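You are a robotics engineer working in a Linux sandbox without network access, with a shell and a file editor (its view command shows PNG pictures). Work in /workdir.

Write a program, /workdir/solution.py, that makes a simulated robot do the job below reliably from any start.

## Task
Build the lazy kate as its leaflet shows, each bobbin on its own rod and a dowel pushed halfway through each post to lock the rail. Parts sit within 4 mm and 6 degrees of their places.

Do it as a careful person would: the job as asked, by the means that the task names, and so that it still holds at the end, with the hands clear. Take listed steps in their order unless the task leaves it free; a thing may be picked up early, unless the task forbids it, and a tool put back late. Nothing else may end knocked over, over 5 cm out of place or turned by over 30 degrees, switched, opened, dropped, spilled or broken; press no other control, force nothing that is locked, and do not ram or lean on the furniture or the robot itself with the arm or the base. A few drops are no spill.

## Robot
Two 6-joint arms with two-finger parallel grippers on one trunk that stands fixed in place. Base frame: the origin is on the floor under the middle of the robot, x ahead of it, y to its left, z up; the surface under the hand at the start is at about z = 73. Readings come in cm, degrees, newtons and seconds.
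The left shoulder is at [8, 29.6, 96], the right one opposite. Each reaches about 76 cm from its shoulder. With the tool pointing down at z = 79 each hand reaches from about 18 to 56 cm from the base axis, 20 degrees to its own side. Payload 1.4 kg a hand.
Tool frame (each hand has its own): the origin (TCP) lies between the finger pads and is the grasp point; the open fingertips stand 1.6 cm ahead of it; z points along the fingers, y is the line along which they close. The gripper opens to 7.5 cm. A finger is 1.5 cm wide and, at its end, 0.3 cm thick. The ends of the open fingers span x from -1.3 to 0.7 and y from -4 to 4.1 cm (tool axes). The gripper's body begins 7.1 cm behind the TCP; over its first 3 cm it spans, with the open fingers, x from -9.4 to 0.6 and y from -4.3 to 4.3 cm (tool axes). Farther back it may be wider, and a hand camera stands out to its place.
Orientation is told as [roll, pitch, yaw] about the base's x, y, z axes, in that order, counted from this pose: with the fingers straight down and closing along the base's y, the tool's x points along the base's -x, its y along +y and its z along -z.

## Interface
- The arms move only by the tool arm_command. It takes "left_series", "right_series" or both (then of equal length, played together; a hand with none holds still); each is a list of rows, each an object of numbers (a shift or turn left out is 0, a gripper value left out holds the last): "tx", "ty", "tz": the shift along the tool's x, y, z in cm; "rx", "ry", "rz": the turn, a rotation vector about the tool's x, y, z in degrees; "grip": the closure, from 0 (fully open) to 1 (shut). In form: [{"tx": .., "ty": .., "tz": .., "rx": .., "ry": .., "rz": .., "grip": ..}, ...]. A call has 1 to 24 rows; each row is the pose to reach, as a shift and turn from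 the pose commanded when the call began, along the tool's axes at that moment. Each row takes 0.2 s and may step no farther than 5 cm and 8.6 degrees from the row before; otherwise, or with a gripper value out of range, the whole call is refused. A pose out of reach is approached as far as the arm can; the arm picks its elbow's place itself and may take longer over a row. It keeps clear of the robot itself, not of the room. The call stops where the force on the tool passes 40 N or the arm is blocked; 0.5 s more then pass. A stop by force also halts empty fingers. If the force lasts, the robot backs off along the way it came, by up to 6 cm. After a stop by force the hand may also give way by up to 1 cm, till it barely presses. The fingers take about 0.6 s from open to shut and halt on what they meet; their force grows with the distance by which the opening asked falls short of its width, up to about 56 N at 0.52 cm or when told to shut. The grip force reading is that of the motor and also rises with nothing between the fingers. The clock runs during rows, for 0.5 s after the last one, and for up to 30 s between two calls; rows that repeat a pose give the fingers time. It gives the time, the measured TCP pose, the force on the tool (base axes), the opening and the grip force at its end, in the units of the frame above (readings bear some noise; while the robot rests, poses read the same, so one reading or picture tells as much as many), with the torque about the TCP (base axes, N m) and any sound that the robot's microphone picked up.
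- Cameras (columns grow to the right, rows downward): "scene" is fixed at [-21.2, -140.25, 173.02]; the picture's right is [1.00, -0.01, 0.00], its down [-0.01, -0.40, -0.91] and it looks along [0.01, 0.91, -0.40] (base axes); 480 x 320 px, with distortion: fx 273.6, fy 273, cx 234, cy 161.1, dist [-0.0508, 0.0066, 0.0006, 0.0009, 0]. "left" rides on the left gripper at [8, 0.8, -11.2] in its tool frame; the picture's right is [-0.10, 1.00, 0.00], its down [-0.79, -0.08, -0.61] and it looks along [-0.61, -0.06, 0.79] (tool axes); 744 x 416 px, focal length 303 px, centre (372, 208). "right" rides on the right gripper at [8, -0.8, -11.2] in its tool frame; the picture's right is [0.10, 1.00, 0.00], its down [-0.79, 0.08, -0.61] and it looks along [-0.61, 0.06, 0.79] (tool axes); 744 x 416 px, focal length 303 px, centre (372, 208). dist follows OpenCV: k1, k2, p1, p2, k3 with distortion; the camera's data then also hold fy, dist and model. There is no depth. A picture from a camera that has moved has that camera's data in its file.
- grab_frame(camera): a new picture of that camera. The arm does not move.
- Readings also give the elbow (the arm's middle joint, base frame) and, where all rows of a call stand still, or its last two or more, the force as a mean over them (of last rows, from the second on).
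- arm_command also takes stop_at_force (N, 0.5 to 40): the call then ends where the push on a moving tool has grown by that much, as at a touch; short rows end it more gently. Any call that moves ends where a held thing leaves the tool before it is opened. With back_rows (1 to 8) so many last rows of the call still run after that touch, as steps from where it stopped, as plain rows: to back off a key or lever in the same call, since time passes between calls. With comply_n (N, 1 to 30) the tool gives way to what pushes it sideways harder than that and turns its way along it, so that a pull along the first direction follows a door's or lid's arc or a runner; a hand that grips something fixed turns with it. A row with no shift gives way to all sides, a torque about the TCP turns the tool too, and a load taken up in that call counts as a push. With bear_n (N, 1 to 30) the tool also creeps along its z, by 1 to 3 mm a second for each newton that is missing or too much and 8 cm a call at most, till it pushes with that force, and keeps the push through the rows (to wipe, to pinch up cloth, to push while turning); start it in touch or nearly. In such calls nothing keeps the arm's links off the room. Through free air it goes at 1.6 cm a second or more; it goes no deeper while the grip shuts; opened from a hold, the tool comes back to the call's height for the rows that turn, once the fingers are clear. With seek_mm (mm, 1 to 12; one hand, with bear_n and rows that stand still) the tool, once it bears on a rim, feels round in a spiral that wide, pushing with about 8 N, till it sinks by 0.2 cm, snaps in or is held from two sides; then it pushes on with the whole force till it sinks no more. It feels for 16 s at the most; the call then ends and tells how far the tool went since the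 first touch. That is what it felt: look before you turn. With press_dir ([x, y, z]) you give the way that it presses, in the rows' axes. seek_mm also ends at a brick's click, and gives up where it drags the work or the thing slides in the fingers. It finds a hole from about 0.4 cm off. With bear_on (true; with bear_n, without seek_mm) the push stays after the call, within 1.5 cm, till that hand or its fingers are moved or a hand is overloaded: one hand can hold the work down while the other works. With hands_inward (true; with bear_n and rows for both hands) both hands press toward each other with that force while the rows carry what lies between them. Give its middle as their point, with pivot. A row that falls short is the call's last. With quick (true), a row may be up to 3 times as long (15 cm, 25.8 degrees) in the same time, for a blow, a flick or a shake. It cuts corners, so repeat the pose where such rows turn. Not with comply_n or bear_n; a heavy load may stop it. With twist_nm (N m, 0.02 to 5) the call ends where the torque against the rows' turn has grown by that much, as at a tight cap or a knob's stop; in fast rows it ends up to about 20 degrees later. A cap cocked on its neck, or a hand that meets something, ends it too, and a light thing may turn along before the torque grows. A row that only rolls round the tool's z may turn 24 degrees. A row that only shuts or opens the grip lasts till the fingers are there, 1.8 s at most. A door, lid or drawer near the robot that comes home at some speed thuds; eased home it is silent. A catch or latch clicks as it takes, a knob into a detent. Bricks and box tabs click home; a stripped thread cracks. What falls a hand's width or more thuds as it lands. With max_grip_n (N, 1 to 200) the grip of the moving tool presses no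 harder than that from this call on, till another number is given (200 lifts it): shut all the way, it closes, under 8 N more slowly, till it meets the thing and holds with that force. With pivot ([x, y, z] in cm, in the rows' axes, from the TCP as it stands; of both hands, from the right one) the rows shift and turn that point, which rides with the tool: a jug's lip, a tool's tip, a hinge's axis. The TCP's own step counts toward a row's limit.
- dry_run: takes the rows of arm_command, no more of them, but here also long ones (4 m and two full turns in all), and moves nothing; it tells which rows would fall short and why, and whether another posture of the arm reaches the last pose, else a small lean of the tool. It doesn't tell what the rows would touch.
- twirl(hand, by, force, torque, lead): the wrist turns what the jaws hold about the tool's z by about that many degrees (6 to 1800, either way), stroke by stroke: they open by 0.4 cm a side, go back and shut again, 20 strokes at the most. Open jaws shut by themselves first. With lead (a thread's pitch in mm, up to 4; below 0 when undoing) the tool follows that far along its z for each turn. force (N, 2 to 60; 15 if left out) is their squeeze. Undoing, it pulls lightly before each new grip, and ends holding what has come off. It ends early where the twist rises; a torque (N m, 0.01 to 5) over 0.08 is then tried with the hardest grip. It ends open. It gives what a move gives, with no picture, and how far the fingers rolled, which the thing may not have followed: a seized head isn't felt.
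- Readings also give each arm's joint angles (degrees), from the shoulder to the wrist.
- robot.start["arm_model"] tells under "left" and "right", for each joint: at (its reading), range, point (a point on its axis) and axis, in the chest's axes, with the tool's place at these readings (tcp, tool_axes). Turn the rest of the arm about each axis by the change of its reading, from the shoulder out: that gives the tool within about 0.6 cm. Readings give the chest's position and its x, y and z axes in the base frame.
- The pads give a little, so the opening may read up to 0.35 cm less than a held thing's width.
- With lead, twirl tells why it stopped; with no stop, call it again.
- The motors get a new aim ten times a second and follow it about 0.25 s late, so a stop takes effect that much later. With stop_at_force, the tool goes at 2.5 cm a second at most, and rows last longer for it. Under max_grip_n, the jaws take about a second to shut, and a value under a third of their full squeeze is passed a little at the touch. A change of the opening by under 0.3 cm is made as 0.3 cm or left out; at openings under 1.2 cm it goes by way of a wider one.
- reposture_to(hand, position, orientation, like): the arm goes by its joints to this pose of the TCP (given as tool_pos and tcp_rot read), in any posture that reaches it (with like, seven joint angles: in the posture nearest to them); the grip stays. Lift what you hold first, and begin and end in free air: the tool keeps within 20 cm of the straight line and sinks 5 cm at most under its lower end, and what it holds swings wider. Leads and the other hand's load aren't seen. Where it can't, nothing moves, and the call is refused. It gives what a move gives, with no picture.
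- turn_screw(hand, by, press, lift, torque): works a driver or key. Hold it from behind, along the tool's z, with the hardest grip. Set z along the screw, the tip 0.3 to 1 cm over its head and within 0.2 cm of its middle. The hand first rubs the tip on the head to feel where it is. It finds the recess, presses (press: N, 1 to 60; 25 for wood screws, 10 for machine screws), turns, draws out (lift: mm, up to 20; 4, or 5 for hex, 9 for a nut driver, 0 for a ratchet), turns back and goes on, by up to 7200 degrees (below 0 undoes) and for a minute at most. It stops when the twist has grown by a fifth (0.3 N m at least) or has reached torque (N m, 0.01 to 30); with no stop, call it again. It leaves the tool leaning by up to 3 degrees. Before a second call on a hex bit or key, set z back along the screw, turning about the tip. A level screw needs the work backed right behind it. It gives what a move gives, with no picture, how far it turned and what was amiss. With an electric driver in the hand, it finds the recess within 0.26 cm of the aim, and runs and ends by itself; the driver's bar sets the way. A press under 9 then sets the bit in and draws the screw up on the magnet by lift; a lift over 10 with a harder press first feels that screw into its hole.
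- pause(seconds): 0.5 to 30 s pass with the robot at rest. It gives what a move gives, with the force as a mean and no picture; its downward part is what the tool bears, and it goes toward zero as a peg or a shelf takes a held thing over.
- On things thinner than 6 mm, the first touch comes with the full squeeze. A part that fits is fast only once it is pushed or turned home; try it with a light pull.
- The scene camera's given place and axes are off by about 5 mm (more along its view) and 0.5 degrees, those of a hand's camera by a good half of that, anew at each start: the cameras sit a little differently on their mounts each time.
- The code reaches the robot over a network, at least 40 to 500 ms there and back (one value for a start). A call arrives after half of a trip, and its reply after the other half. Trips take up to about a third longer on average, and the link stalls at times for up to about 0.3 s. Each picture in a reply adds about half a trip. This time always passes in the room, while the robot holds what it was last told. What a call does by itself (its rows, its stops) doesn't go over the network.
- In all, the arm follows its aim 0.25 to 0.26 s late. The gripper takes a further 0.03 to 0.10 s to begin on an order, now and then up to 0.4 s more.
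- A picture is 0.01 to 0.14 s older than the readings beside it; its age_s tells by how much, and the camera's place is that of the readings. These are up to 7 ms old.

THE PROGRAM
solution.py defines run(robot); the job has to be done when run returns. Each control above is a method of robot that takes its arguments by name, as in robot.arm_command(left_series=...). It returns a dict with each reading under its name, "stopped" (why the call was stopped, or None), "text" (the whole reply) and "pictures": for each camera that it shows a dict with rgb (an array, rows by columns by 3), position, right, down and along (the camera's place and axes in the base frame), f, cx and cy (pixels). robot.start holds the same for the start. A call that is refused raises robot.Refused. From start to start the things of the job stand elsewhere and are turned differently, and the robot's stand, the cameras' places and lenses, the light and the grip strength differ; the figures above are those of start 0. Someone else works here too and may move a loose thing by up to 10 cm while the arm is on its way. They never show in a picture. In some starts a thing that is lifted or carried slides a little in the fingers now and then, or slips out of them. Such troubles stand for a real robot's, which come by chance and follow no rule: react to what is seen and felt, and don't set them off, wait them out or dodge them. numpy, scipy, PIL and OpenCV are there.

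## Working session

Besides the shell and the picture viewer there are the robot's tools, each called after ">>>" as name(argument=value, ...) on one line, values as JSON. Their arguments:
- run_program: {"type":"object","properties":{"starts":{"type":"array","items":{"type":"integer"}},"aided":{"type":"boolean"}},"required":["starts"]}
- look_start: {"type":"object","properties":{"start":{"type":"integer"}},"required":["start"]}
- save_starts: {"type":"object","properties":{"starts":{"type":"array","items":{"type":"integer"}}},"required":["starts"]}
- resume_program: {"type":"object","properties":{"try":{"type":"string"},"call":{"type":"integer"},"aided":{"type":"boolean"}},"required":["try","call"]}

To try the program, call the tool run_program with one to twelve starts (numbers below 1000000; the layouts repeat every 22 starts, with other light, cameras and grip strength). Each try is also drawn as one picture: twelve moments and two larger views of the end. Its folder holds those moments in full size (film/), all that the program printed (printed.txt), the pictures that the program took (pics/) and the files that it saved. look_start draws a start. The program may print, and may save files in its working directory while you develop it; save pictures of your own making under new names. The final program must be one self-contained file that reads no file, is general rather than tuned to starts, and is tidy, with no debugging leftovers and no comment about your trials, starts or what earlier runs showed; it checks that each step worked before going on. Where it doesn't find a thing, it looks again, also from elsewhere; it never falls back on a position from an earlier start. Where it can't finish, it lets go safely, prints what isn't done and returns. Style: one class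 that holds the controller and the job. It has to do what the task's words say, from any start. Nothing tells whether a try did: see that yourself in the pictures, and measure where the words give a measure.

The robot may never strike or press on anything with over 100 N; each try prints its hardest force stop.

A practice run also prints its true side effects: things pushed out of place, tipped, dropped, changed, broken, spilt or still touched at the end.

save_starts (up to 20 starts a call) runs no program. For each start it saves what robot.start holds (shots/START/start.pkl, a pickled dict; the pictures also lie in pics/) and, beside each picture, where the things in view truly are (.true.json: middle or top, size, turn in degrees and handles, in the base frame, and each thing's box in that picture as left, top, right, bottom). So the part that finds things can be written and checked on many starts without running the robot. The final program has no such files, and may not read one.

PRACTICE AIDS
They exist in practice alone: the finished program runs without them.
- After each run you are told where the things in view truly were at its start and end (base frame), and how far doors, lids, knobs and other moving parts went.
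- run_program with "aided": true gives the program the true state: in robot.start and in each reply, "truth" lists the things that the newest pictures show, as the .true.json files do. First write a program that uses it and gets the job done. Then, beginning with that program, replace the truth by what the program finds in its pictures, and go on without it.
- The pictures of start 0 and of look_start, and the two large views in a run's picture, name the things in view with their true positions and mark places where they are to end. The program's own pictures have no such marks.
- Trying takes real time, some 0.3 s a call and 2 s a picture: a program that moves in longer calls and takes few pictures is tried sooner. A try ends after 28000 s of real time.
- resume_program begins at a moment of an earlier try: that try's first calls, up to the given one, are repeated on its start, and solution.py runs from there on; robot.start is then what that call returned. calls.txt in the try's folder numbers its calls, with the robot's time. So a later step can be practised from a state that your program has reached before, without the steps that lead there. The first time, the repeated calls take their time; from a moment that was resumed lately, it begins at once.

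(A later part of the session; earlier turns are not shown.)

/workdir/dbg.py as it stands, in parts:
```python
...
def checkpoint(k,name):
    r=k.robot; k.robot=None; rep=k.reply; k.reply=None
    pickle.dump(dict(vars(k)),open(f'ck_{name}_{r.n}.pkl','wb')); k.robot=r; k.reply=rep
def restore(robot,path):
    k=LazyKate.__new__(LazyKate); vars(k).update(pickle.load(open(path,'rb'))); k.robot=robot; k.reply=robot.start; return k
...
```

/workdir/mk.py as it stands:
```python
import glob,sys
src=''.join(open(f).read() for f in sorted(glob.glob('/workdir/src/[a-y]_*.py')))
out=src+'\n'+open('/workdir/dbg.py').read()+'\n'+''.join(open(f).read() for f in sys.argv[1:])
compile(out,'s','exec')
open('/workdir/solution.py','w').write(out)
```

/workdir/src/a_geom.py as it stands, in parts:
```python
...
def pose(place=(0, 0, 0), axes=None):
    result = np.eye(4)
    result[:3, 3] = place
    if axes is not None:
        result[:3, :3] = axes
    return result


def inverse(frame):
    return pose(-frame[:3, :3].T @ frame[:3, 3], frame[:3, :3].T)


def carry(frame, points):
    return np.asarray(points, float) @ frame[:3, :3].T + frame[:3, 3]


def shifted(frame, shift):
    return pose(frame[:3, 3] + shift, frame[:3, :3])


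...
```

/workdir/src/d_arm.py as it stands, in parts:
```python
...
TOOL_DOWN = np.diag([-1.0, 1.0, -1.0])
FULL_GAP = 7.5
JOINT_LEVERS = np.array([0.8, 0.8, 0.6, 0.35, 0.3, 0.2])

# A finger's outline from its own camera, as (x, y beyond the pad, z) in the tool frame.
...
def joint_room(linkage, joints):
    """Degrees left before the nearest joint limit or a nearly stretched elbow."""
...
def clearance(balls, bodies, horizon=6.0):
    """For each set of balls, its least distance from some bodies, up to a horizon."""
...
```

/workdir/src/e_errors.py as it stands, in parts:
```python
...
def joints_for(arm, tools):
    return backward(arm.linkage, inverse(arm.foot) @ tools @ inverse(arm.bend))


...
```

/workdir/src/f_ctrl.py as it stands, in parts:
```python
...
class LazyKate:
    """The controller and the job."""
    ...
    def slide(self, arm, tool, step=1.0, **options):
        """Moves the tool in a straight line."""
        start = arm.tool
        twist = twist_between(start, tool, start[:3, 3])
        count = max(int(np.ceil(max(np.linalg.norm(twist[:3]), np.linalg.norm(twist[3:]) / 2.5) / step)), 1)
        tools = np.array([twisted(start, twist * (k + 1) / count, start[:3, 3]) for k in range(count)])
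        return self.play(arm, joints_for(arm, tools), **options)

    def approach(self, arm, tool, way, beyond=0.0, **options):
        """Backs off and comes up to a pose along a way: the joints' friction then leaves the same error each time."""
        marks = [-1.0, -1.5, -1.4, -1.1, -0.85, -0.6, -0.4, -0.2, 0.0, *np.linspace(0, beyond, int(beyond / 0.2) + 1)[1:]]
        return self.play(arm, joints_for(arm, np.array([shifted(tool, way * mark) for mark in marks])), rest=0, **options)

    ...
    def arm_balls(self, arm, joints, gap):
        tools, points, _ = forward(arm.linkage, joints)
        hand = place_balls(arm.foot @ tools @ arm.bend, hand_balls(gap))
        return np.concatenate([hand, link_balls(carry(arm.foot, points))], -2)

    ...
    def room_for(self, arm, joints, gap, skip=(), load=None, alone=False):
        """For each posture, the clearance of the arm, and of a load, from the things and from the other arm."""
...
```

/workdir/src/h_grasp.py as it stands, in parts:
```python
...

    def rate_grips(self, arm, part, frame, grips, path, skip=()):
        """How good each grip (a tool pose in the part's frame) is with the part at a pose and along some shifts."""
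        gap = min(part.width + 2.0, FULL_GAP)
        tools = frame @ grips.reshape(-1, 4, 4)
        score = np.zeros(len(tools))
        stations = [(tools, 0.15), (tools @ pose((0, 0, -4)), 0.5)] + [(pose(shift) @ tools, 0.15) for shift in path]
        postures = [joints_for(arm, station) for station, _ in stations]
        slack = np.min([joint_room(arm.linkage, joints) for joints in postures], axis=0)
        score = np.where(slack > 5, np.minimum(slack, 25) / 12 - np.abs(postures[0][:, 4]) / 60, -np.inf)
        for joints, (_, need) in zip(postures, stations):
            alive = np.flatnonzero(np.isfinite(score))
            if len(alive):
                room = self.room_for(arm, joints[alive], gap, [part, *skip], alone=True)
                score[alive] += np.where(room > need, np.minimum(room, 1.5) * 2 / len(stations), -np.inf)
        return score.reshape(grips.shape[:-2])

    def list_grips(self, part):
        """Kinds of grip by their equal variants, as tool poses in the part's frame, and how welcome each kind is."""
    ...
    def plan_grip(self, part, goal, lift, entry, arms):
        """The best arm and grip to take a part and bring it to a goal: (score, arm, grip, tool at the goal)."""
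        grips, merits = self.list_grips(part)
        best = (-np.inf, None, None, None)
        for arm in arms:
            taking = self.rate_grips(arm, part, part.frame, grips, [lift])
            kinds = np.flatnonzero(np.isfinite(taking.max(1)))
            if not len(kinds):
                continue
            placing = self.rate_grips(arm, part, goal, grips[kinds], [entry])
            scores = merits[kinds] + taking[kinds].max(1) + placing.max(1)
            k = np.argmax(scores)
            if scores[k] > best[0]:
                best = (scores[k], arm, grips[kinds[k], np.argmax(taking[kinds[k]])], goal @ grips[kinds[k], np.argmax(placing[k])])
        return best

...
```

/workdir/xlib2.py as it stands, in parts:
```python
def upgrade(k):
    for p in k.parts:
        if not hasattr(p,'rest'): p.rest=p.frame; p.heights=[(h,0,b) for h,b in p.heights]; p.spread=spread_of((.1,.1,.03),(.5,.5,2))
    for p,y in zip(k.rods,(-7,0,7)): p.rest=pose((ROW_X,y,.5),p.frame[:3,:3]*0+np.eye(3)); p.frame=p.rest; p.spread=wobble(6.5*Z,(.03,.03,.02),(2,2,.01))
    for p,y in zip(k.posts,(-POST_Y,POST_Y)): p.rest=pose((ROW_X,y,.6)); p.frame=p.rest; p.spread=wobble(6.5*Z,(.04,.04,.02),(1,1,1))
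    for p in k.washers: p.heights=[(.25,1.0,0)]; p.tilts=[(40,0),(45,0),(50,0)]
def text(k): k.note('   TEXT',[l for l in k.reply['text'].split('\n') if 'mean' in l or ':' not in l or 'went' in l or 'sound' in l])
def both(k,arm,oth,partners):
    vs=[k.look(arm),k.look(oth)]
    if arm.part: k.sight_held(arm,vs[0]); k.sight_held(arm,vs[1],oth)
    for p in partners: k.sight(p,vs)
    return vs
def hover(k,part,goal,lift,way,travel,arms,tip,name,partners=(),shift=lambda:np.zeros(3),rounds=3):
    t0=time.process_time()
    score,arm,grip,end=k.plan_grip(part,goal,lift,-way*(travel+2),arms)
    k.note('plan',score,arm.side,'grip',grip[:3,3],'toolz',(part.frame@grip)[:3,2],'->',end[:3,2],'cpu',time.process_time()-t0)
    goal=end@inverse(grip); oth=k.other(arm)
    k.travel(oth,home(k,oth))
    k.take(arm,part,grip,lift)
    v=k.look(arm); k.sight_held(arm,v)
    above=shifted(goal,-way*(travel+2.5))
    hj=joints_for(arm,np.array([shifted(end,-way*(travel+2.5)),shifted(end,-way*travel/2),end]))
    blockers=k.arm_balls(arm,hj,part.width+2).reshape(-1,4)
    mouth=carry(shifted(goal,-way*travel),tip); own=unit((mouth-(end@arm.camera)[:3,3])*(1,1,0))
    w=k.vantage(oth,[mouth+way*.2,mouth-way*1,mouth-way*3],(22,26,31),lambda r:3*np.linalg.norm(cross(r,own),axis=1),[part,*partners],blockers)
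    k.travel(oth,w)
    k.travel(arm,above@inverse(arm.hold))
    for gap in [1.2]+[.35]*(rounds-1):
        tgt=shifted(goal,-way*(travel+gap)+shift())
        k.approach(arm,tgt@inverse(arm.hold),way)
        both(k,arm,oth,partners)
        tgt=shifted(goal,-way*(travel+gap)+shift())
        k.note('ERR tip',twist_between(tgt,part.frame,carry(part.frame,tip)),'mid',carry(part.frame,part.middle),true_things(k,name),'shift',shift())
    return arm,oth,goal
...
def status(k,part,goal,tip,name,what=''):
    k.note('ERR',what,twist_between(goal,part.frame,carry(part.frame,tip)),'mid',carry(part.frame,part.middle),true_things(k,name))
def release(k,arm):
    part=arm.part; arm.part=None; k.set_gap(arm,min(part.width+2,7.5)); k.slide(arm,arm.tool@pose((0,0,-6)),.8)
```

```bash
cd /workdir; cat > off.py <<'E'
import glob,sys,pickle,time,os,types
os.chdir('/tmp')
for _f in sorted(glob.glob('/workdir/src/[a-y]_*.py')): pass
exec(compile(''.join(open(f).read() for f in sorted(glob.glob('/workdir/src/[a-y]_*.py'))),'src','exec'))
exec(open('/workdir/dbg.py').read())
os.chdir('/workdir')
class Dummy: start={}; n=0
LazyKate.note=lambda s,*a:print(*a)
E
cat > t1.py <<'E'
exec(open('off.py').read()); exec(open('xlib2.py').read())
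k=restore(Dummy,'runs/011_start0/ck_rods_101.pkl'); upgrade(k)
part=k.washers[0]; arm=k.left
grips,m=k.list_grips(part); print(grips.shape)
for fr in (part.frame,k.rods[0].rest@pose((0,0,6.0))):
  for g in grips:
    j=joints_for(arm,fr@g); sl=joint_room(arm.linkage,j); ok=sl>5
    print(sl[ok].round()); 
    for t in k.scene:
        if t is part: continue
        c=clearance(k.arm_balls(arm,j[ok],6.2),[t])
        if c.min()<.5: print('  ',t.name,c)
E
python t1.py
```

```text
(3, 24, 4, 4)
[18. 19. 22. 28. 36. 30. 11.  7. 26. 39. 30. 23. 19.]
   board [0.24 0.24 0.24 0.23 0.22 0.22 0.22 0.22 0.22 0.22 0.22 0.23 0.23]
[13. 14. 18. 25. 35. 26.  7. 22. 35. 28. 20. 15.]
   board [0.24 0.24 0.23 0.23 0.22 0.22 0.21 0.21 0.22 0.22 0.22 0.23]
   rail [ 3.75  3.25  3.39  3.2   0.52 -0.38  0.72  6.    5.62  5.02  4.72  4.51]
[ 9. 10. 15. 23. 30. 22. 17. 29. 26. 17. 11.]
   board [0.24 0.24 0.23 0.23 0.22 0.05 0.21 0.22 0.22 0.22 0.23]
   washer [ 6.    6.    6.    6.    6.    6.   -0.08  3.47  6.    6.    6.  ]
   rail [ 3.62  3.01  2.92  2.98 -0.15 -1.73  6.    5.64  5.07  4.75  4.52]
[54. 46. 41. 22. 11. 35. 43. 50. 59. 70. 73. 64.]
   post [-0.9  -1.21 -1.55 -2.02  1.03  2.25  3.41  2.25  1.03 -0.23 -1.29 -1.25]
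   rod [ 0.82  1.1   1.03  1.69 -1.14 -0.29  0.1  -0.29 -1.14 -0.41 -0.11  0.57]
   rod [ 6.    6.    6.    6.    4.58  0.92 -1.98  0.93  4.58  6.    6.    6.  ]
[51. 42. 36. 22.  8. 34. 38. 46. 57. 67. 66. 62.]
   post [-0.9  -1.27 -1.46 -2.35  1.81  2.95  4.02  2.95  1.81  0.63 -0.54 -0.99]
   post [6.   6.   6.   6.   5.66 1.94 0.47 1.94 5.66 6.   6.   6.  ]
   rod [ 0.89  1.27  1.67  2.55 -1.77 -0.85 -0.41 -0.85 -1.77 -0.81  0.01  0.65]
   rod [ 6.    6.    6.    6.    4.22  1.06 -1.65  1.07  4.15  5.66  6.    6.  ]
[47. 37. 31. 21. 29. 33. 42. 54. 61. 60. 60.]
   post [-0.86 -1.11 -1.51 -2.13  3.33  4.19  3.33  2.46  1.52  0.36 -0.68]
   post [6.   6.   6.   6.   1.81 0.25 1.81 5.64 6.   6.   6.  ]
   rod [ 1.17  1.64  2.39  3.4  -1.22 -0.77 -1.22 -1.57 -1.13 -0.05  0.61]
   rod [ 6.    6.    6.    6.    1.17 -1.49  1.17  3.27  5.36  6.    6.  ]
```

```bash
cd /workdir; python - <<'E'
s=open('src/h_grasp.py').read()
s=s.replace("def rate_grips(self, arm, part, frame, grips, path, skip=()):","def rate_grips(self, arm, part, frame, grips, path, play, skip=()):")
s=s.replace("        gap = min(part.width + 2.0, FULL_GAP)\n        tools","        gap = min(part.width + play, FULL_GAP)\n        tools")
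s=s.replace("grips, [lift])","grips, [lift], TAKING_PLAY)").replace("grips[kinds], [entry])","grips[kinds], [entry / 3, entry], LEAVING_PLAY)")
s=s.replace("min(part.width + 2.0, FULL_GAP)","min(part.width + TAKING_PLAY, FULL_GAP)")
s=s.replace("[(tools, 0.15), (tools @ pose((0, 0, -4)), 0.5)] + [(pose(shift) @ tools, 0.15) for shift in path]","[(tools, 0.2), (tools @ pose((0, 0, -4)), 0.3)] + [(pose(shift) @ tools, 0.3) for shift in path]")
s=s.replace("        score = np.zeros(len(tools))\n","")
open('src/h_grasp.py','w').write(s)
s=open('src/d_arm.py').read()
s=s.replace("FULL_GAP = 7.5\n","FULL_GAP = 7.5\nTAKING_PLAY, LEAVING_PLAY = 1.8, 0.8\n")
open('src/d_arm.py','w').write(s)
s=open('xlib2.py').read()
s=s.replace("p.tilts=[(40,0),(45,0),(50,0)]","p.tilts=[(t,0) for t in (15,25,35,45)]\n    for p in k.bobbins.values(): p.width=5.5; p.heights=[(9.75,0,0)]; p.tilts=[(t,0) for t in (25,35,45,55,65,75)]; p.force=40")
s=s.replace("min(part.width+2,7.5)","arm.gap+LEAVING_PLAY").replace("hj,part.width+2","hj,part.width+1")
open('xlib2.py','w').write(s)
E
cat > t1.py <<'E'
exec(open('off.py').read()); exec(open('xlib2.py').read())
k=restore(Dummy,'runs/011_start0/ck_rods_101.pkl'); upgrade(k)
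for part,rod in zip(k.washers,k.rods):
  for h in (5,6,7,8,9,10):
    sc,arm,g,end=k.plan_grip(part,rod.rest@pose((0,0,h)),3*Z,Z*(17-h),[k.left])
    print(h+.5,round(sc,1),None if g is None else (end[:3,2],k.room_for(arm,joints_for(arm,end[None]),5,[part],alone=True)))
for n,rod in zip(('yellow','blue','red'),[k.rods[i] for i in(1,0,2)]):
  part=k.bobbins[n]
  for h in (2.4,3.4,4.4,5.4):
    sc,arm,g,end=k.plan_grip(part,rod.rest@pose((0,0,h)),3*Z,Z*(17-h),[k.right])
    print(n,h+.5,round(sc,1),None if g is None else (end[:3,2],k.room_for(arm,joints_for(arm,end[None]),6.3,[part],alone=True)))
  part.frame=rod.rest@pose((0,0,2.4))
E
python t1.py
```

```text
5.5 -inf None
6.5 7.3 (array([ 0.15, -0.55, -0.82]), array([0.35]))
7.5 8.4 (array([ 0.11, -0.41, -0.91]), array([0.5]))
8.5 8.6 (array([ 0.11, -0.41, -0.91]), array([0.82]))
9.5 8.9 (array([ 0.11, -0.41, -0.91]), array([1.49]))
10.5 8.9 (array([ 0.21, -0.37, -0.91]), array([1.03]))
5.5 8.2 (array([ 0.68, -0.18, -0.71]), array([0.85]))
6.5 8.5 (array([ 0.55, -0.15, -0.82]), array([0.63]))
7.5 8.8 (array([ 0.37, -0.21, -0.91]), array([0.63]))
8.5 9.2 (array([ 0.42,  0.  , -0.91]), array([1.47]))
9.5 9.2 (array([ 0.42,  0.  , -0.91]), array([1.83]))
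10.5 9.3 (array([ 0.41, -0.11, -0.91]), array([1.62]))
5.5 -inf None
6.5 -inf None
7.5 8.1 (array([ 0.07, -0.25, -0.97]), array([0.41]))
8.5 8.5 (array([ 0.07, -0.25, -0.97]), array([1.1]))
9.5 8.9 (array([ 0.13, -0.22, -0.97]), array([1.37]))
10.5 9.0 (array([ 0.13, -0.22, -0.97]), array([1.64]))
yellow 2.9 9.6 (array([ 0.35,  0.61, -0.71]), array([1.53]))
yellow 3.9 9.9 (array([ 0.5 ,  0.5 , -0.71]), array([1.5]))
yellow 4.9 9.9 (array([ 0.5 ,  0.5 , -0.71]), array([2.11]))
yellow 5.9 9.9 (array([ 0.5 ,  0.5 , -0.71]), array([2.76]))
blue 2.9 9.0 (array([ 0.18,  0.68, -0.71]), array([0.48]))
blue 3.9 9.6 (array([ 0.18,  0.68, -0.71]), array([1.48]))
blue 4.9 9.7 (array([ 0.18,  0.68, -0.71]), array([2.13]))
blue 5.9 9.7 (array([ 0.41,  0.41, -0.82]), array([1.13]))
red 2.9 8.8 (array([ 0.41,  0.71, -0.57]), array([0.62]))
red 3.9 9.5 (array([ 0.41,  0.71, -0.57]), array([1.25]))
red 4.9 9.8 (array([ 0.41,  0.71, -0.57]), array([1.74]))
red 5.9 10.0 (array([ 0.58,  0.58, -0.57]), array([1.49]))
```

```bash
cd /workdir; cat > x4.py <<'E'
def main(robot):
    k=restore(robot,'/workdir/runs/011_start0/ck_rods_101.pkl'); upgrade(k)
    O=np.zeros(3)
    for part,rod,h in zip(k.washers,k.rods,(8,6,9)):
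        shift=lambda:carry(rod.frame,15*Z)-carry(rod.rest,15*Z)
        arm,oth,goal=hover(k,part,rod.rest@pose((0,0,h)),3*Z,-Z,15-h,[k.left],O,'washer',[rod],shift)
        k.approach(arm,shifted(goal,(15-h)*Z+shift())@inverse(arm.hold),-Z,1.0,stop_at_force=12); status(k,part,shifted(goal,(14-h)*Z),O,'washer','in')
        k.slide(arm,goal@inverse(arm.hold),.6,stop_at_force=12); both(k,arm,oth,[rod]); status(k,part,goal,O,'washer','down')
        release(k,arm); part.rest=part.frame=rod.rest@pose((0,0,1.9)); both(k,arm,oth,[part]); status(k,part,part.rest,O,'washer','end')
    checkpoint(k,'washers')
    for name,i in zip(('yellow','blue','red'),(1,0,2)):
        part=k.bobbins[name]; rod=k.rods[i]; h=3.4 if i!=1 else 2.6
        shift=lambda:carry(rod.frame,15*Z)-carry(rod.rest,15*Z)
        arm,oth,goal=hover(k,part,rod.rest@pose((0,0,h)),3*Z,-Z,15-h,[k.right],O,name,[rod],shift)
        checkpoint(k,name)
        k.approach(arm,shifted(goal,(15-h)*Z+shift())@inverse(arm.hold),-Z,1.0,stop_at_force=12); both(k,arm,oth,[rod]); status(k,part,shifted(goal,(14-h)*Z),O,name,'in')
        if k.slide(arm,goal@inverse(arm.hold),.6,stop_at_force=12): return
        both(k,arm,oth,[rod]); status(k,part,goal,O,name,'down')
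        release(k,arm); part.rest=part.frame=rod.rest@pose((0,0,2.4)); both(k,arm,oth,[part]); status(k,part,part.rest,O,name,'end')
    checkpoint(k,'bobbins')
E
python mk.py xlib2.py x4.py
```

```text
(no output)
```

>>> resume_program(try="011_start0", call=190, aided=true)

```text
start 0: the program ran to its end; ended at 576 s after 186 calls; force stops 0; side effects: none; picture: runs/014_start0/film.png
truly, at the start (base frame, cm): steel bobbin rod middle [56.5, 45.0, 81.4], turned -90.0 degrees; leather brake washer middle [36.5, 46.0, 74.9], turned -90.0 degrees; red plying bobbin middle [66.3, -20.8, 78.9], turned -77.0 degrees; steel bobbin rod middle [56.5, 38.5, 81.4], turned -90.0 degrees; leather brake washer middle [36.5, 38.5, 74.9], turned -90.0 degrees; yellow plying bobbin middle [59.4, -11.7, 78.9], turned 57.0 degrees; steel bobbin rod middle [56.5, 32.0, 81.4], turned -90.0 degrees; leather brake washer middle [36.5, 31.0, 74.9], turned -90.0 degrees; blue plying bobbin middle [50.0, -17.8, 78.9], turned 162.0 degrees; end post middle [46.5, 43.0, 82.3], turned -90.0 degrees; locking dowel middle [34.0, -16.0, 75.4], turned -90.0 degrees; end post middle [46.5, 34.0, 82.3], turned -90.0 degrees; locking dowel middle [34.0, -22.0, 75.4], turned -90.0 degrees; top rail middle [32.5, 8.0, 75.3], turned -90.0 degrees; wooden yarn guide middle [56.5, -29.0, 78.3], turned -90.0 degrees; black tension peg middle [44.3, -31.5, 76.2], turned 7.0 degrees
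truly, at the end (base frame, cm): steel bobbin rod middle [47.7, 15.0, 81.9], turned -99.0 degrees; red plying bobbin middle [47.7, 15.0, 81.8], turned -35.0 degrees; steel bobbin rod middle [47.7, 7.9, 81.9], turned -135.0 degrees; yellow plying bobbin middle [47.8, 8.0, 81.8], turned 117.0 degrees; steel bobbin rod middle [47.8, 0.9, 81.9], turned -120.0 degrees; blue plying bobbin middle [47.8, 0.8, 81.8], turned -139.0 degrees; end post middle [47.7, 20.8, 82.7], turned -90.0 degrees; locking dowel middle [34.0, -16.0, 75.4], turned -90.0 degrees; end post middle [47.8, -4.9, 82.7], turned -90.0 degrees; locking dowel middle [34.0, -22.0, 75.4], turned -90.0 degrees; top rail middle [32.5, 8.0, 75.3], turned -90.0 degrees; wooden yarn guide middle [56.5, -29.0, 78.3], turned -90.0 degrees; black tension peg middle [44.3, -31.5, 76.2], turned 7.0 degrees; lazy kate base middle [46.5, 7.9, 75.1], turned -90.0 degrees; blue work board middle [55.5, 8.0, 74.9], turned -90.0 degrees; lazy kate leaflet middle [74.6, 8.0, 87.2], turned -90.0 degrees
calls 186 real 153 cpu 12
```

```bash
cd /workdir; grep -E "plan|ERR|TEXT|held|bear|stop_at|hold|Trace|Error|Trouble|thud|sound|anchor.* 0\.[0-6]" runs/014_start0/notes.txt | cut -c1-230 | head -150
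```

```text
[0] plan 8.562615849609179 left grip [-0.42  0.    1.16] toolz [ 0.42 -0.   -0.91] -> [ 0.11 -0.41 -0.91] cpu 0.021630130000000025
[4] anchor left 0.92 251 [ 0.02  0.07 -0.03 -0.02  0.12  0.17]
[7] anchor left 0.96 224 [ 0.03  0.03 -0.03 -0.05  0.01 -0.12]
[9] hold [ 0.12 -0.02 -0.11 -0.22  0.24 -0.13]
[11] anchor left 0.96 261 [ 0.01  0.01 -0.02 -0.08  0.02 -0.18]
[11] held left own washer 0.85 53 [0.05 0.02 0.07 0.05 0.33 0.03]
[15] anchor left 0.95 144 [-0.06 -0.03 -0.02  0.04  0.01 -0.09]
[16] anchor right 0.97 86 [ 0.02 -0.08 -0.03 -0.01  0.24 -0.05]
[16] held left own washer 0.82 51 [-0.04  0.    0.01 -0.2   0.12 -0.05]
[16] held left witness washer 0.93 13 [-0.01  0.03  0.04  0.05 -0.07  0.  ]
[16] ERR tip [ 0.43 -0.19 -0.13  0.2   0.48 -0.03] mid [ 1.22 -6.96 16.81] [([-10.0, 38.0, 1.0], -90.0, 0), ([-10.0, 30.5, 1.0], -90.0, 0), ([1.3, -7.0, 16.8], -165.0, 0)] shift [-0.42  0.23 -0.01]
[18] anchor left 0.95 149 [ 0.03  0.03  0.02  0.05 -0.05  0.04]
[19] anchor right 0.97 85 [ 0.01 -0.01 -0.01  0.02  0.22  0.01]
[19] held left own washer 0.79 49 [ 0.    0.01  0.01 -0.25  0.18  0.01]
[19] held left witness washer 1.0 8 [-0.01  0.05  0.07  0.14  0.    0.01]
[19] ERR tip [ 0.01  0.05 -0.28  0.06  0.33 -0.14] mid [ 0.78 -6.75 15.82] [([-10.0, 38.0, 1.0], -90.0, 0), ([-10.0, 30.5, 1.0], -90.0, 0), ([0.9, -6.7, 15.9], -165.0, 1)] shift [-0.44  0.19 -0.  ]
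[21] anchor left 0.94 147 [ 0.02  0.06  0.06 -0.04 -0.08  0.07]
[22] anchor right 0.98 86 [ 0.04 -0.01 -0.03 -0.01  0.11  0.01]
[22] held left own washer 0.82 51 [ 0.01  0.01  0.02 -0.14  0.08  0.02]
[22] held left witness washer 1.0 14 [-0.01  0.06  0.08  0.18  0.02  0.01]
[22] ERR tip [-0.02 -0.08  0.27 -0.24 -0.29 -0.28] mid [ 0.76 -6.87 16.36] [([-10.0, 38.0, 1.0], -90.0, 0), ([-10.0, 30.5, 1.0], -90.0, 0), ([0.8, -6.8, 16.4], -165.0, 1)] shift [-0.43  0.21 -0.01]
[23] t=323.7 left n=14 {'stop_at_force': 12} last=[ 0.75  0.01  1.44  0.08  0.31 -0.34] tool=[ 0.75 -6.57 15.72] F=[-3.7, 2.4, -0.3] gap=4.11 stop=None 
[23] ERR in [-0.39  0.17  0.22 -0.05 -0.21 -0.2 ] mid [ 0.81 -6.84 14.97] [([-10.0, 38.0, 1.0], -90.0, 0), ([-10.0, 30.5, 1.0], -90.0, 0), ([0.9, -6.8, 14.9], -165.0, 1)]
[24] t=327.1 left n=12 {'stop_at_force': 12} last=[ 2.38  0.26  5.75  0.09  0.11 -0.27] tool=[ 1.09 -6.78  9.54] F=[-6.3, 3.3, 0.7] gap=4.11 stop=None 
[25] anchor left 0.88 128 [ 0.02 -0.03  0.02  0.05 -0.   -0.06]
[26] anchor right 0.99 78 [ 0.07  0.01 -0.   -0.    0.08  0.05]
[26] held left own washer 0.68 34 [ 0.01 -0.03 -0.03  0.11 -0.    0.  ]
[26] held left witness washer 0.26 6 [-0.    0.03  0.03  0.1   0.04  0.01]
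[26] ERR down [ 0.02 -0.1   0.02 -0.19 -0.16 -0.09] mid [ 1.22 -7.1   8.77] [([-10.0, 38.0, 1.0], -90.0, 0), ([-10.0, 30.5, 1.0], -90.0, 0), ([1.3, -7.1, 8.8], -165.0, 1)]
[29] anchor left 0.87 142 [-0.03  0.01 -0.04  0.02  0.07  0.02]
[30] anchor right 0.97 84 [ 0.05  0.04 -0.01 -0.01  0.03  0.06]
[30] ERR end [-0.    0.02 -0.02  0.33  0.08 -0.  ] mid [ 1.2  -6.99  2.63] [([-10.0, 38.0, 1.0], -90.0, 0), ([-10.0, 30.5, 1.0], -90.0, 0), ([1.2, -7.1, 2.6], -165.0, 0)]
[30] plan 8.467412281312935 left grip [-0.55 -0.15  1.07] toolz [ 0.55  0.15 -0.82] -> [ 0.55 -0.15 -0.82] cpu 0.024543430000000033
[34] anchor left 0.97 198 [ 0.01 -0.02 -0.03 -0.04  0.04  0.  ]
[37] anchor left 0.96 140 [ 0.04  0.04 -0.01 -0.04  0.09 -0.11]
[39] hold [ 0.17 -0.15  0.09  0.29  0.39  0.22]
[41] anchor left 0.99 149 [ 0.01  0.   -0.01  0.03  0.05  0.01]
[41] held left own washer 0.98 58 [ 0.28  0.23  0.01  0.49 -0.77  0.38]
[45] anchor left 1.0 56 [ 0.02  0.03  0.03 -0.06  0.03 -0.27]
[46] anchor right 0.97 121 [ 0.14  0.06  0.06 -0.04  0.03  0.09]
[46] held left own washer 0.92 55 [ 0.11  0.03 -0.03 -0.2  -0.16  0.19]
[46] held left witness washer 0.61 17 [-0.19  0.07  0.1  -0.08  0.61  0.05]
[46] ERR tip [-0.16  0.07  0.26  0.04  0.23  0.1 ] mid [ 1.15  0.03 17.2 ] [([-10.0, 38.0, 1.0], -90.0, 0), ([1.1, 0.0, 17.2], -121.0, 1), ([1.2, -7.1, 2.6], -165.0, 0)] shift [ 0.11 -0.04 -0.01]
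[48] anchor left 1.0 63 [ 0.01  0.04 -0.   -0.01  0.05 -0.2 ]
[49] anchor right 0.97 116 [ 0.11  0.05  0.03 -0.06  0.11  0.07]
[49] held left own washer 0.93 55 [ 0.08  0.02 -0.04 -0.13 -0.18  0.07]
[49] held left witness washer 0.89 24 [-0.03  0.02  0.03 -0.1   0.12  0.02]
[49] ERR tip [-0.11  0.04 -0.03  0.09  0.36  0.11] mid [ 1.2   0.02 16.07] [([-10.0, 38.0, 1.0], -90.0, 0), ([1.2, 0.0, 16.1], -121.0, 1), ([1.2, -7.1, 2.6], -165.0, 0)] shift [ 0.1  -0.02 -0.  ]
[51] anchor left 1.0 59 [ 0.02  0.05 -0.01 -0.06  0.01 -0.12]
[52] anchor right 0.96 116 [ 0.11  0.05  0.05 -0.08  0.1   0.07]
[52] held left own washer 0.95 56 [ 0.06  0.03 -0.03 -0.06 -0.13  0.06]
[52] held left witness washer 0.69 20 [-0.02  0.02  0.04 -0.03  0.01  0.01]
[52] ERR tip [-0.01 -0.02 -0.08 -0.09 -0.08  0.11] mid [ 1.31 -0.04 16.02] [([-10.0, 38.0, 1.0], -90.0, 0), ([1.3, -0.1, 16.0], -121.0, 1), ([1.2, -7.1, 2.6], -165.0, 0)] shift [ 0.12 -0.02 -0.  ]
[53] t=373.4 left n=14 {'stop_at_force': 12} last=[0.75 0.01 1.03 0.01 0.11 0.13] tool=[ 0.81  0.14 15.7 ] F=[1.6, -0.9, 1.2] gap=3.96 stop=None 
[53] ERR in [ 0.1  -0.02  0.09 -0.03 -0.11  0.19] mid [ 1.29 -0.02 14.84] [([-10.0, 38.0, 1.0], -90.0, 0), ([1.3, -0.1, 14.8], -121.0, 1), ([1.2, -7.1, 2.6], -165.0, 0)]
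[54] t=377.5 left n=15 {'stop_at_force': 12} last=[ 4.85 -0.06  6.5   0.1   0.16  0.17] tool=[0.78 0.24 7.62] F=[-1.4, 0.1, 1.2] gap=3.96 stop=None 
[55] anchor left 0.96 146 [-0.01  0.   -0.01  0.02  0.06 -0.32]
[56] anchor right 0.96 68 [ 0.02 -0.02  0.03 -0.01  0.07 -0.01]
[56] held left own washer 0.9 45 [ 0.02 -0.01 -0.01 -0.21  0.1   0.01]
[56] held left witness washer 1.0 7 [ 0.02  0.02  0.02 -0.05  0.02  0.02]
[56] ERR down [ 0.01  0.03 -0.07 -0.07  0.02 -0.17] mid [1.21 0.03 6.68] [([-10.0, 38.0, 1.0], -90.0, 0), ([1.2, 0.0, 6.7], -122.0, 1), ([1.2, -7.1, 2.6], -165.0, 0)]
[59] anchor left 0.99 143 [ 0.06  0.09  0.02 -0.05  0.03 -0.  ]
[60] anchor right 0.97 105 [ 0.09  0.06  0.02 -0.06  0.1   0.08]
[60] ERR end [ 0.03  0.02 -0.05  0.22  0.74 -0.  ] mid [1.23 0.02 2.6 ] [([-10.0, 38.0, 1.0], -90.0, 0), ([1.2, 0.0, 2.6], -122.0, 0), ([1.2, -7.1, 2.6], -165.0, 0)]
[60] plan 8.875808880685259 left grip [-0.22 -0.13  1.22] toolz [ 0.22  0.13 -0.97] -> [ 0.13 -0.22 -0.97] cpu 0.02187116999999983
[64] anchor left 0.97 133 [-0.09 -0.02  0.01  0.18 -0.02  0.17]
[67] anchor left 0.97 102 [-0.04 -0.04  0.   -0.04  0.04 -0.11]
[69] hold [ 0.2   0.01 -0.09 -0.03  0.08 -0.43]
[71] anchor left 0.98 133 [-0.07  0.05  0.03 -0.02  0.02  0.08]
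[71] held left own washer 0.68 43 [ 0.09  0.09 -0.01  0.58 -0.38  0.  ]
[75] anchor left 0.89 164 [ 0.1   0.02  0.04  0.07  0.07 -0.1 ]
[76] anchor right 0.94 16 [ 0.    0.04  0.08  0.08 -0.13  0.12]
[76] held left own washer 0.82 50 [ 0.03 -0.05  0.01  0.4   0.23 -0.  ]
[76] held left witness washer 0.82 9 [ 0.01 -0.03 -0.04 -0.11 -0.08 -0.  ]
[76] ERR tip [ 0.66 -0.63 -0.07  0.44 -0.15 -0.2 ] mid [ 1.29  7.05 16.87] [([1.2, 7.1, 16.9], 180.0, 0), ([1.2, 0.0, 2.6], -122.0, 0), ([1.2, -7.1, 2.6], -165.0, 0)] shift [-0.57  0.68 -0.01]
[78] anchor left 0.99 176 [ 0.18 -0.11 -0.06 -0.08  0.26 -0.  ]
[79] anchor right 0.94 16 [ 0.    0.05  0.07  0.06 -0.14  0.12]
[79] held left own washer 0.87 53 [ 0.02 -0.05 -0.01  0.52  0.58 -0.02]
[79] held left witness washer 1.0 11 [-0.02  0.05  0.08  0.26  0.07 -0.  ]
[79] ERR tip [ 0.07 -0.01 -0.01  0.19  0.42 -0.39] mid [ 0.71  7.53 16.08] [([0.7, 7.6, 16.2], 180.0, 1), ([1.2, 0.0, 2.6], -122.0, 0), ([1.2, -7.1, 2.6], -165.0, 0)] shift [-0.56  0.54 -0.01]
[81] anchor left 0.98 175 [ 0.16 -0.06 -0.07  0.07  0.34 -0.04]
[82] anchor right 0.94 16 [-0.01  0.04  0.07  0.07 -0.1   0.1 ]
[82] held left own washer 0.85 52 [ 0.02 -0.03 -0.04  0.13  0.22  0.01]
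[82] held left witness washer 0.91 10 [-0.01  0.04  0.05  0.15  0.16  0.01]
[82] ERR tip [-0.1   0.06 -0.09  0.11  0.14 -0.36] mid [ 0.56  7.57 16.  ] [([0.5, 7.7, 16.1], 180.0, 1), ([1.2, 0.0, 2.6], -122.0, 0), ([1.2, -7.1, 2.6], -165.0, 0)] shift [-0.54  0.51 -0.01]
[83] t=423.6 left n=14 {'stop_at_force': 12} last=[ 0.22  0.04  1.25 -0.16 -0.17 -0.34] tool=[ 0.64  7.56 15.81] F=[-1.4, -0.2, 0.1] gap=4.07 stop=None 
[83] ERR in [-0.44  0.44  0.17  0.01 -0.2   0.12] mid [ 0.76  7.44 14.92] [([0.7, 7.5, 15.0], -180.0, 1), ([1.2, 0.0, 2.6], -122.0, 0), ([1.2, -7.1, 2.6], -165.0, 0)]
[84] t=426.5 left n=10 {'stop_at_force': 12} last=[0.76 0.1  5.15 0.21 0.1  0.06] tool=[ 1.11  7.3  10.68] F=[-1.1, 0.4, 2.2] gap=4.07 stop=None 
[85] anchor left 0.97 189 [ 0.12  0.04 -0.02 -0.01  0.2  -0.01]
[86] anchor right 0.94 16 [ 0.02  0.04  0.09  0.05 -0.22  0.1 ]
[86] held left own washer 0.71 27 [ 0.01  0.   -0.04 -0.06  0.01  0.01]
[86] held left witness washer 0.61 17 [-0.02 -0.    0.01 -0.5   0.12  0.  ]
[86] ERR down [ 0.08  0.21  0.01 -0.12 -0.13  0.12] mid [1.28 7.21 9.76] [([1.2, 7.3, 9.9], -180.0, 1), ([1.2, 0.0, 2.6], -122.0, 0), ([1.2, -7.1, 2.6], -165.0, 0)]
[89] anchor left 0.95 185 [ 0.12 -0.05 -0.    0.04  0.2  -0.05]
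[90] anchor right 0.94 16 [ 0.01  0.03  0.06  0.06 -0.12  0.06]
[90] ERR end [ 0.01  0.04 -0.02  0.26  0.1  -0.  ] mid [1.21 7.04 2.63] [([1.2, 7.0, 2.6], -174.0, 0), ([1.2, 0.0, 2.6], -122.0, 0), ([1.2, -7.1, 2.6], -165.0, 0)]
[90] plan 9.66377526841153 right grip [0.   0.   9.75] toolz [ 0.71  0.   -0.71] -> [ 0.35  0.61 -0.71] cpu 0.019319059999999943
[94] anchor right 1.0 31 [ 0.06 -0.04  0.14  0.03 -0.37 -0.08]
[97] anchor right 0.0 0 [0. 0. 0. 0. 0. 0.]
[99] hold [ 0.16 -0.01  0.02 -0.53  0.47 -0.37]
[101] anchor right 1.0 28 [ 0.03 -0.01  0.11 -0.   -0.08  0.15]
[101] held right own yellow 0.85 117 [ 0.01 -0.   -0.01  0.16 -0.09  0.01]
[105] anchor right 0.99 72 [-0.05  0.02 -0.03 -0.03 -0.04  0.09]
[106] anchor left 0.98 98 [ 0.01 -0.    0.08 -0.    0.    0.02]
[106] held right own yellow 0.85 117 [-0.02  0.   -0.01  0.06  0.12  0.  ]
[106] held right witness yellow 0.73 91 [ 0.16  0.1  -0.02 -0.01  0.11  0.15]
[106] ERR tip [ 0.16 -0.12 -0.31 -0.33  0.88  0.2 ] mid [ 1.46 -0.12 21.39] [([1.4, 0.0, 21.4], 117.0, 1)] shift [ 0.02 -0.03 -0.  ]
[108] anchor right 0.97 72 [ 0.04 -0.13  0.08  0.08 -0.12 -0.25]
[109] anchor left 0.98 98 [-0.01  0.01  0.06  0.04  0.04  0.02]
[109] held right own yellow 0.86 120 [-0.   -0.11  0.03 -0.    0.1  -0.01]
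[109] held right witness yellow 0.74 89 [ 0.07 -0.01  0.11 -0.15  0.05  0.05]
[109] ERR tip [ 0.   -0.    0.04  0.16 -0.03  0.36] mid [ 1.21 -0.07 20.89] [([1.2, 0.0, 20.9], 117.0, 0)] shift [ 0.01 -0.06 -0.  ]
[111] anchor right 0.99 72 [-0.05 -0.06 -0.    0.04  0.06 -0.06]
[112] anchor left 0.96 96 [-0.01  0.01  0.06  0.04  0.05  0.04]
[112] held right own yellow 0.85 118 [-0.05 -0.05 -0.01  0.01  0.12 -0.  ]
[112] held right witness yellow 0.74 90 [ 0.04 -0.01  0.04 -0.08  0.01  0.02]
[112] ERR tip [ 0.    0.11  0.17  0.26 -0.12  0.43] mid [ 1.23 -0.01 21.02] [([1.2, 0.1, 21.1], 117.0, 0)] shift [ 0.04 -0.09 -0.  ]
[113] t=469.4 right n=14 {'stop_at_force': 12} last=[ 1.11 -0.13  1.03  0.34  0.27  0.29] tool=[ 1.38 -0.08 24.29] F=[3.2, 3.0, 0.4] gap=5.5 stop=None 
[114] anchor right 0.97 72 [-0.07  0.02 -0.02  0.01  0.07 -0.01]
[115] anchor left 0.96 97 [-0.01  0.    0.08  0.05  0.06  0.03]
[115] held right own yellow 0.83 115 [-0.05  0.02 -0.02 -0.    0.05 -0.02]
[115] held right witness yellow 0.71 75 [ 0.03  0.02  0.01 -0.11  0.11  0.01]
[115] ERR in [ 0.11 -0.18 -0.06 -0.17 -0.13 -0.07] mid [ 1.29 -0.17 19.44] [([1.3, 0.0, 19.5], 117.0, 1)]
[116] t=475.6 right n=20 {'stop_at_force': 12} last=[ 7.97 -0.47  8.04 -0.19 -0.08  0.09] tool=[ 1.22  0.13 13.16] F=[-0.2, -0.3, 0.5] gap=5.5 stop=None 
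[117] anchor right 0.97 104 [ 0.09  0.03  0.06 -0.01  0.13 -0.18]
[118] anchor left 0.94 75 [-0.03  0.03  0.08  0.05  0.01  0.03]
[118] held right own yellow 0.84 113 [ 0.02  0.04 -0.01 -0.1   0.11 -0.  ]
[118] held right witness yellow 0.68 25 [ 0.02  0.06 -0.04 -0.02 -0.03  0.03]
[118] ERR down [ 0.07  0.07  0.23 -0.12 -0.09 -0.16] mid [1.26 0.08 8.33] [([1.3, 0.1, 8.4], 117.0, 1)]
[121] anchor right 0.95 101 [-0.05  0.04  0.08 -0.18  0.18  0.08]
[122] anchor left 0.95 76 [-0.03  0.01  0.08  0.06  0.02  0.03]
[122] ERR end [ 0.09 -0.04 -0.   -0.13 -0.04 -0.01] mid [ 1.28 -0.03  7.9 ] [([1.3, 0.0, 7.9], 117.0, 0)]
[122] plan 9.597494939282413 right grip [0.   0.   9.75] toolz [ 0.7   0.19 -0.69] -> [ 0.18  0.68 -0.71] cpu 0.022139389999999537
[126] anchor right 0.97 69 [ 0.01 -0.03 -0.01 -0.01 -0.28 -0.19]
[129] anchor right 0.96 64 [-0.03  0.05 -0.07  0.06 -0.22  0.02]
[131] hold [ 0.31  0.03 -0.01  0.08  0.14 -0.19]
[133] anchor right 0.95 53 [-0.06 -0.02  0.    0.01 -0.02 -0.06]
[133] held right own blue 0.92 121 [-0.13 -0.09 -0.04  0.07  0.64  0.07]
[137] anchor right 0.99 67 [ 0.02 -0.01  0.09 -0.11  0.01 -0.04]
[138] held right own blue 0.95 127 [ 0.03  0.02  0.06 -0.2   0.03  0.06]
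[138] held right witness blue 0.72 108 [-0.07  0.09 -0.03 -0.15  0.06 -0.01]
[138] ERR tip [-0.57  0.47 -0.09 -0.2   0.19  0.22] mid [ 0.71 -6.67 21.61] [([0.7, -6.6, 21.7], -138.0, 1), ([9.0, 0.0, 1.0], -90.0, 0)] shift [ 0.06 -0.15  0.  ]
[140] anchor right 1.0 83 [ 0.    0.07  0.09 -0.14  0.07  0.16]
[141] held right own blue 0.95 127 [ 0.02  0.04  0.03 -0.12  0.    0.01]
[141] held right witness blue 0.72 101 [-0.06  0.09 -0.06 -0.14  0.07  0.  ]
[141] ERR tip [-0.07  0.03 -0.06 -0.32  0.27  0.33] mid [ 1.19 -7.04 20.79] [([1.2, -6.9, 20.9], -138.0, 1), ([9.0, 0.0, 1.0], -90.0, 0)] shift [ 0.03 -0.09  0.  ]
[143] anchor right 1.0 77 [ 0.06  0.04  0.12 -0.04 -0.04  0.07]
[144] held right own blue 0.95 126 [ 0.04  0.02  0.04 -0.03  0.01  0.03]
[144] held right witness blue 0.72 102 [-0.04  0.05  0.01 -0.15  0.01  0.  ]
[144] ERR tip [ 0.07  0.13  0.15  0.11 -0.4   0.23] mid [ 1.29 -7.01 21.  ] [([1.3, -6.9, 21.1], -138.0, 1), ([9.0, 0.0, 1.0], -90.0, 0)] shift [ 0.05 -0.13  0.  ]
```

```bash
cd /workdir
grep -E "plan|ERR|stop_at|Trouble" runs/014_start0/notes.txt | tail -12 | cut -c1-200; tail -1 runs/014_start0/calls.txt; ls runs/014_start0/*.pkl; python - <<'E'
import cv2,glob
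P='/workdir/runs/011_start0/pics/'
a=cv2.imread(P+'223_left.png')[300:360,50:140]; b=cv2.imread(P+'173_left.png')[280:360,170:260]; c=cv2.imread(P+'135_right.png')[200:280,290:380]
import numpy as np
ims=[cv2.resize(np.clip((i/255.)**.6*255,0,255).astype(np.uint8),None,fx=7,fy=7,interpolation=cv2.INTER_CUBIC) for i in (a,b,c)]
h=max(i.shape[0] for i in ims); cv2.imwrite('/workdir/v/m.png',np.hstack([np.pad(i,((0,h-i.shape[0]),(0,0),(0,0))) for i in ims]))
E
```

```text
[148] t=523.4 right n=19 {'stop_at_force': 12} last=[ 7.47 -0.62  7.27 -0.05 -0.02  0.18] tool=[ 1.3  -6.81 14.23] F=[0.5, -0.4, 1.4] gap=5.32 stop=None 
[150] ERR down [ 0.15  0.03  0.44  0.19 -0.27 -0.08] mid [ 1.33 -6.98  9.34] [([1.3, -7.0, 9.4], -139.0, 0), ([9.0, 0.0, 1.0], -90.0, 0)]
[154] ERR end [ 0.08 -0.14 -0.07 -0.32 -0.01 -0.03] mid [ 1.28 -7.12  7.83] [([1.3, -7.2, 7.9], -139.0, 0), ([9.0, 0.0, 1.0], -90.0, 0)]
[154] plan 9.41024570777613 right grip [0.   0.   9.75] toolz [ 0.79  0.21 -0.57] -> [ 0.41  0.71 -0.57] cpu 0.015487270000001274
[170] ERR tip [ 0.11  0.76 -0.4  -0.86  0.73  0.18] mid [ 0.8   7.55 21.31] [([0.8, 7.6, 21.3], -35.0, 1)] shift [-0.58 -0.29 -0.01]
[173] ERR tip [-0.22  0.31  0.03 -0.05 -0.04  0.47] mid [ 0.44  6.93 20.87] [([0.4, 7.0, 20.9], -35.0, 0)] shift [-0.54 -0.39 -0.01]
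[176] ERR tip [ 0.01 -0.03 -0.01 -0.01  0.02  0.09] mid [ 0.65  6.59 20.83] [([0.6, 6.6, 20.9], -35.0, 0)] shift [-0.56 -0.38 -0.01]
[177] t=564.7 right n=14 {'stop_at_force': 12} last=[ 1.1  -0.06  0.76  0.07 -0.02  0.04] tool=[ 0.78  6.71 24.6 ] F=[1.6, 2.8, 0.2] gap=5.5 stop=None 
[179] ERR in [-0.51 -0.39  0.08  0.16 -0.1   0.15] mid [ 0.68  6.6  19.58] [([0.7, 6.6, 19.7], -35.0, 1)]
[180] t=570.6 right n=19 {'stop_at_force': 12} last=[ 8.52 -0.95  6.34  0.14  0.15  0.09] tool=[ 1.36  7.14 13.97] F=[-1.4, -0.8, 0.2] gap=5.5 stop=None 
[182] ERR down [ 0.03  0.03  0.12 -0.16  0.14  0.12] mid [1.24 7.05 9.02] [([1.3, 7.1, 9.2], -35.0, 0)]
[186] ERR end [-0.06  0.04 -0.06  0.48 -0.02 -0.02] mid [1.14 7.   7.84] [([1.2, 7.0, 7.9], -35.0, 0)]
376 575.7 s grab_frame
runs/014_start0/ck_blue_144.pkl
runs/014_start0/ck_bobbins_186.pkl
runs/014_start0/ck_red_176.pkl
runs/014_start0/ck_washers_90.pkl
runs/014_start0/ck_yellow_112.pkl
runs/014_start0/log.pkl
```

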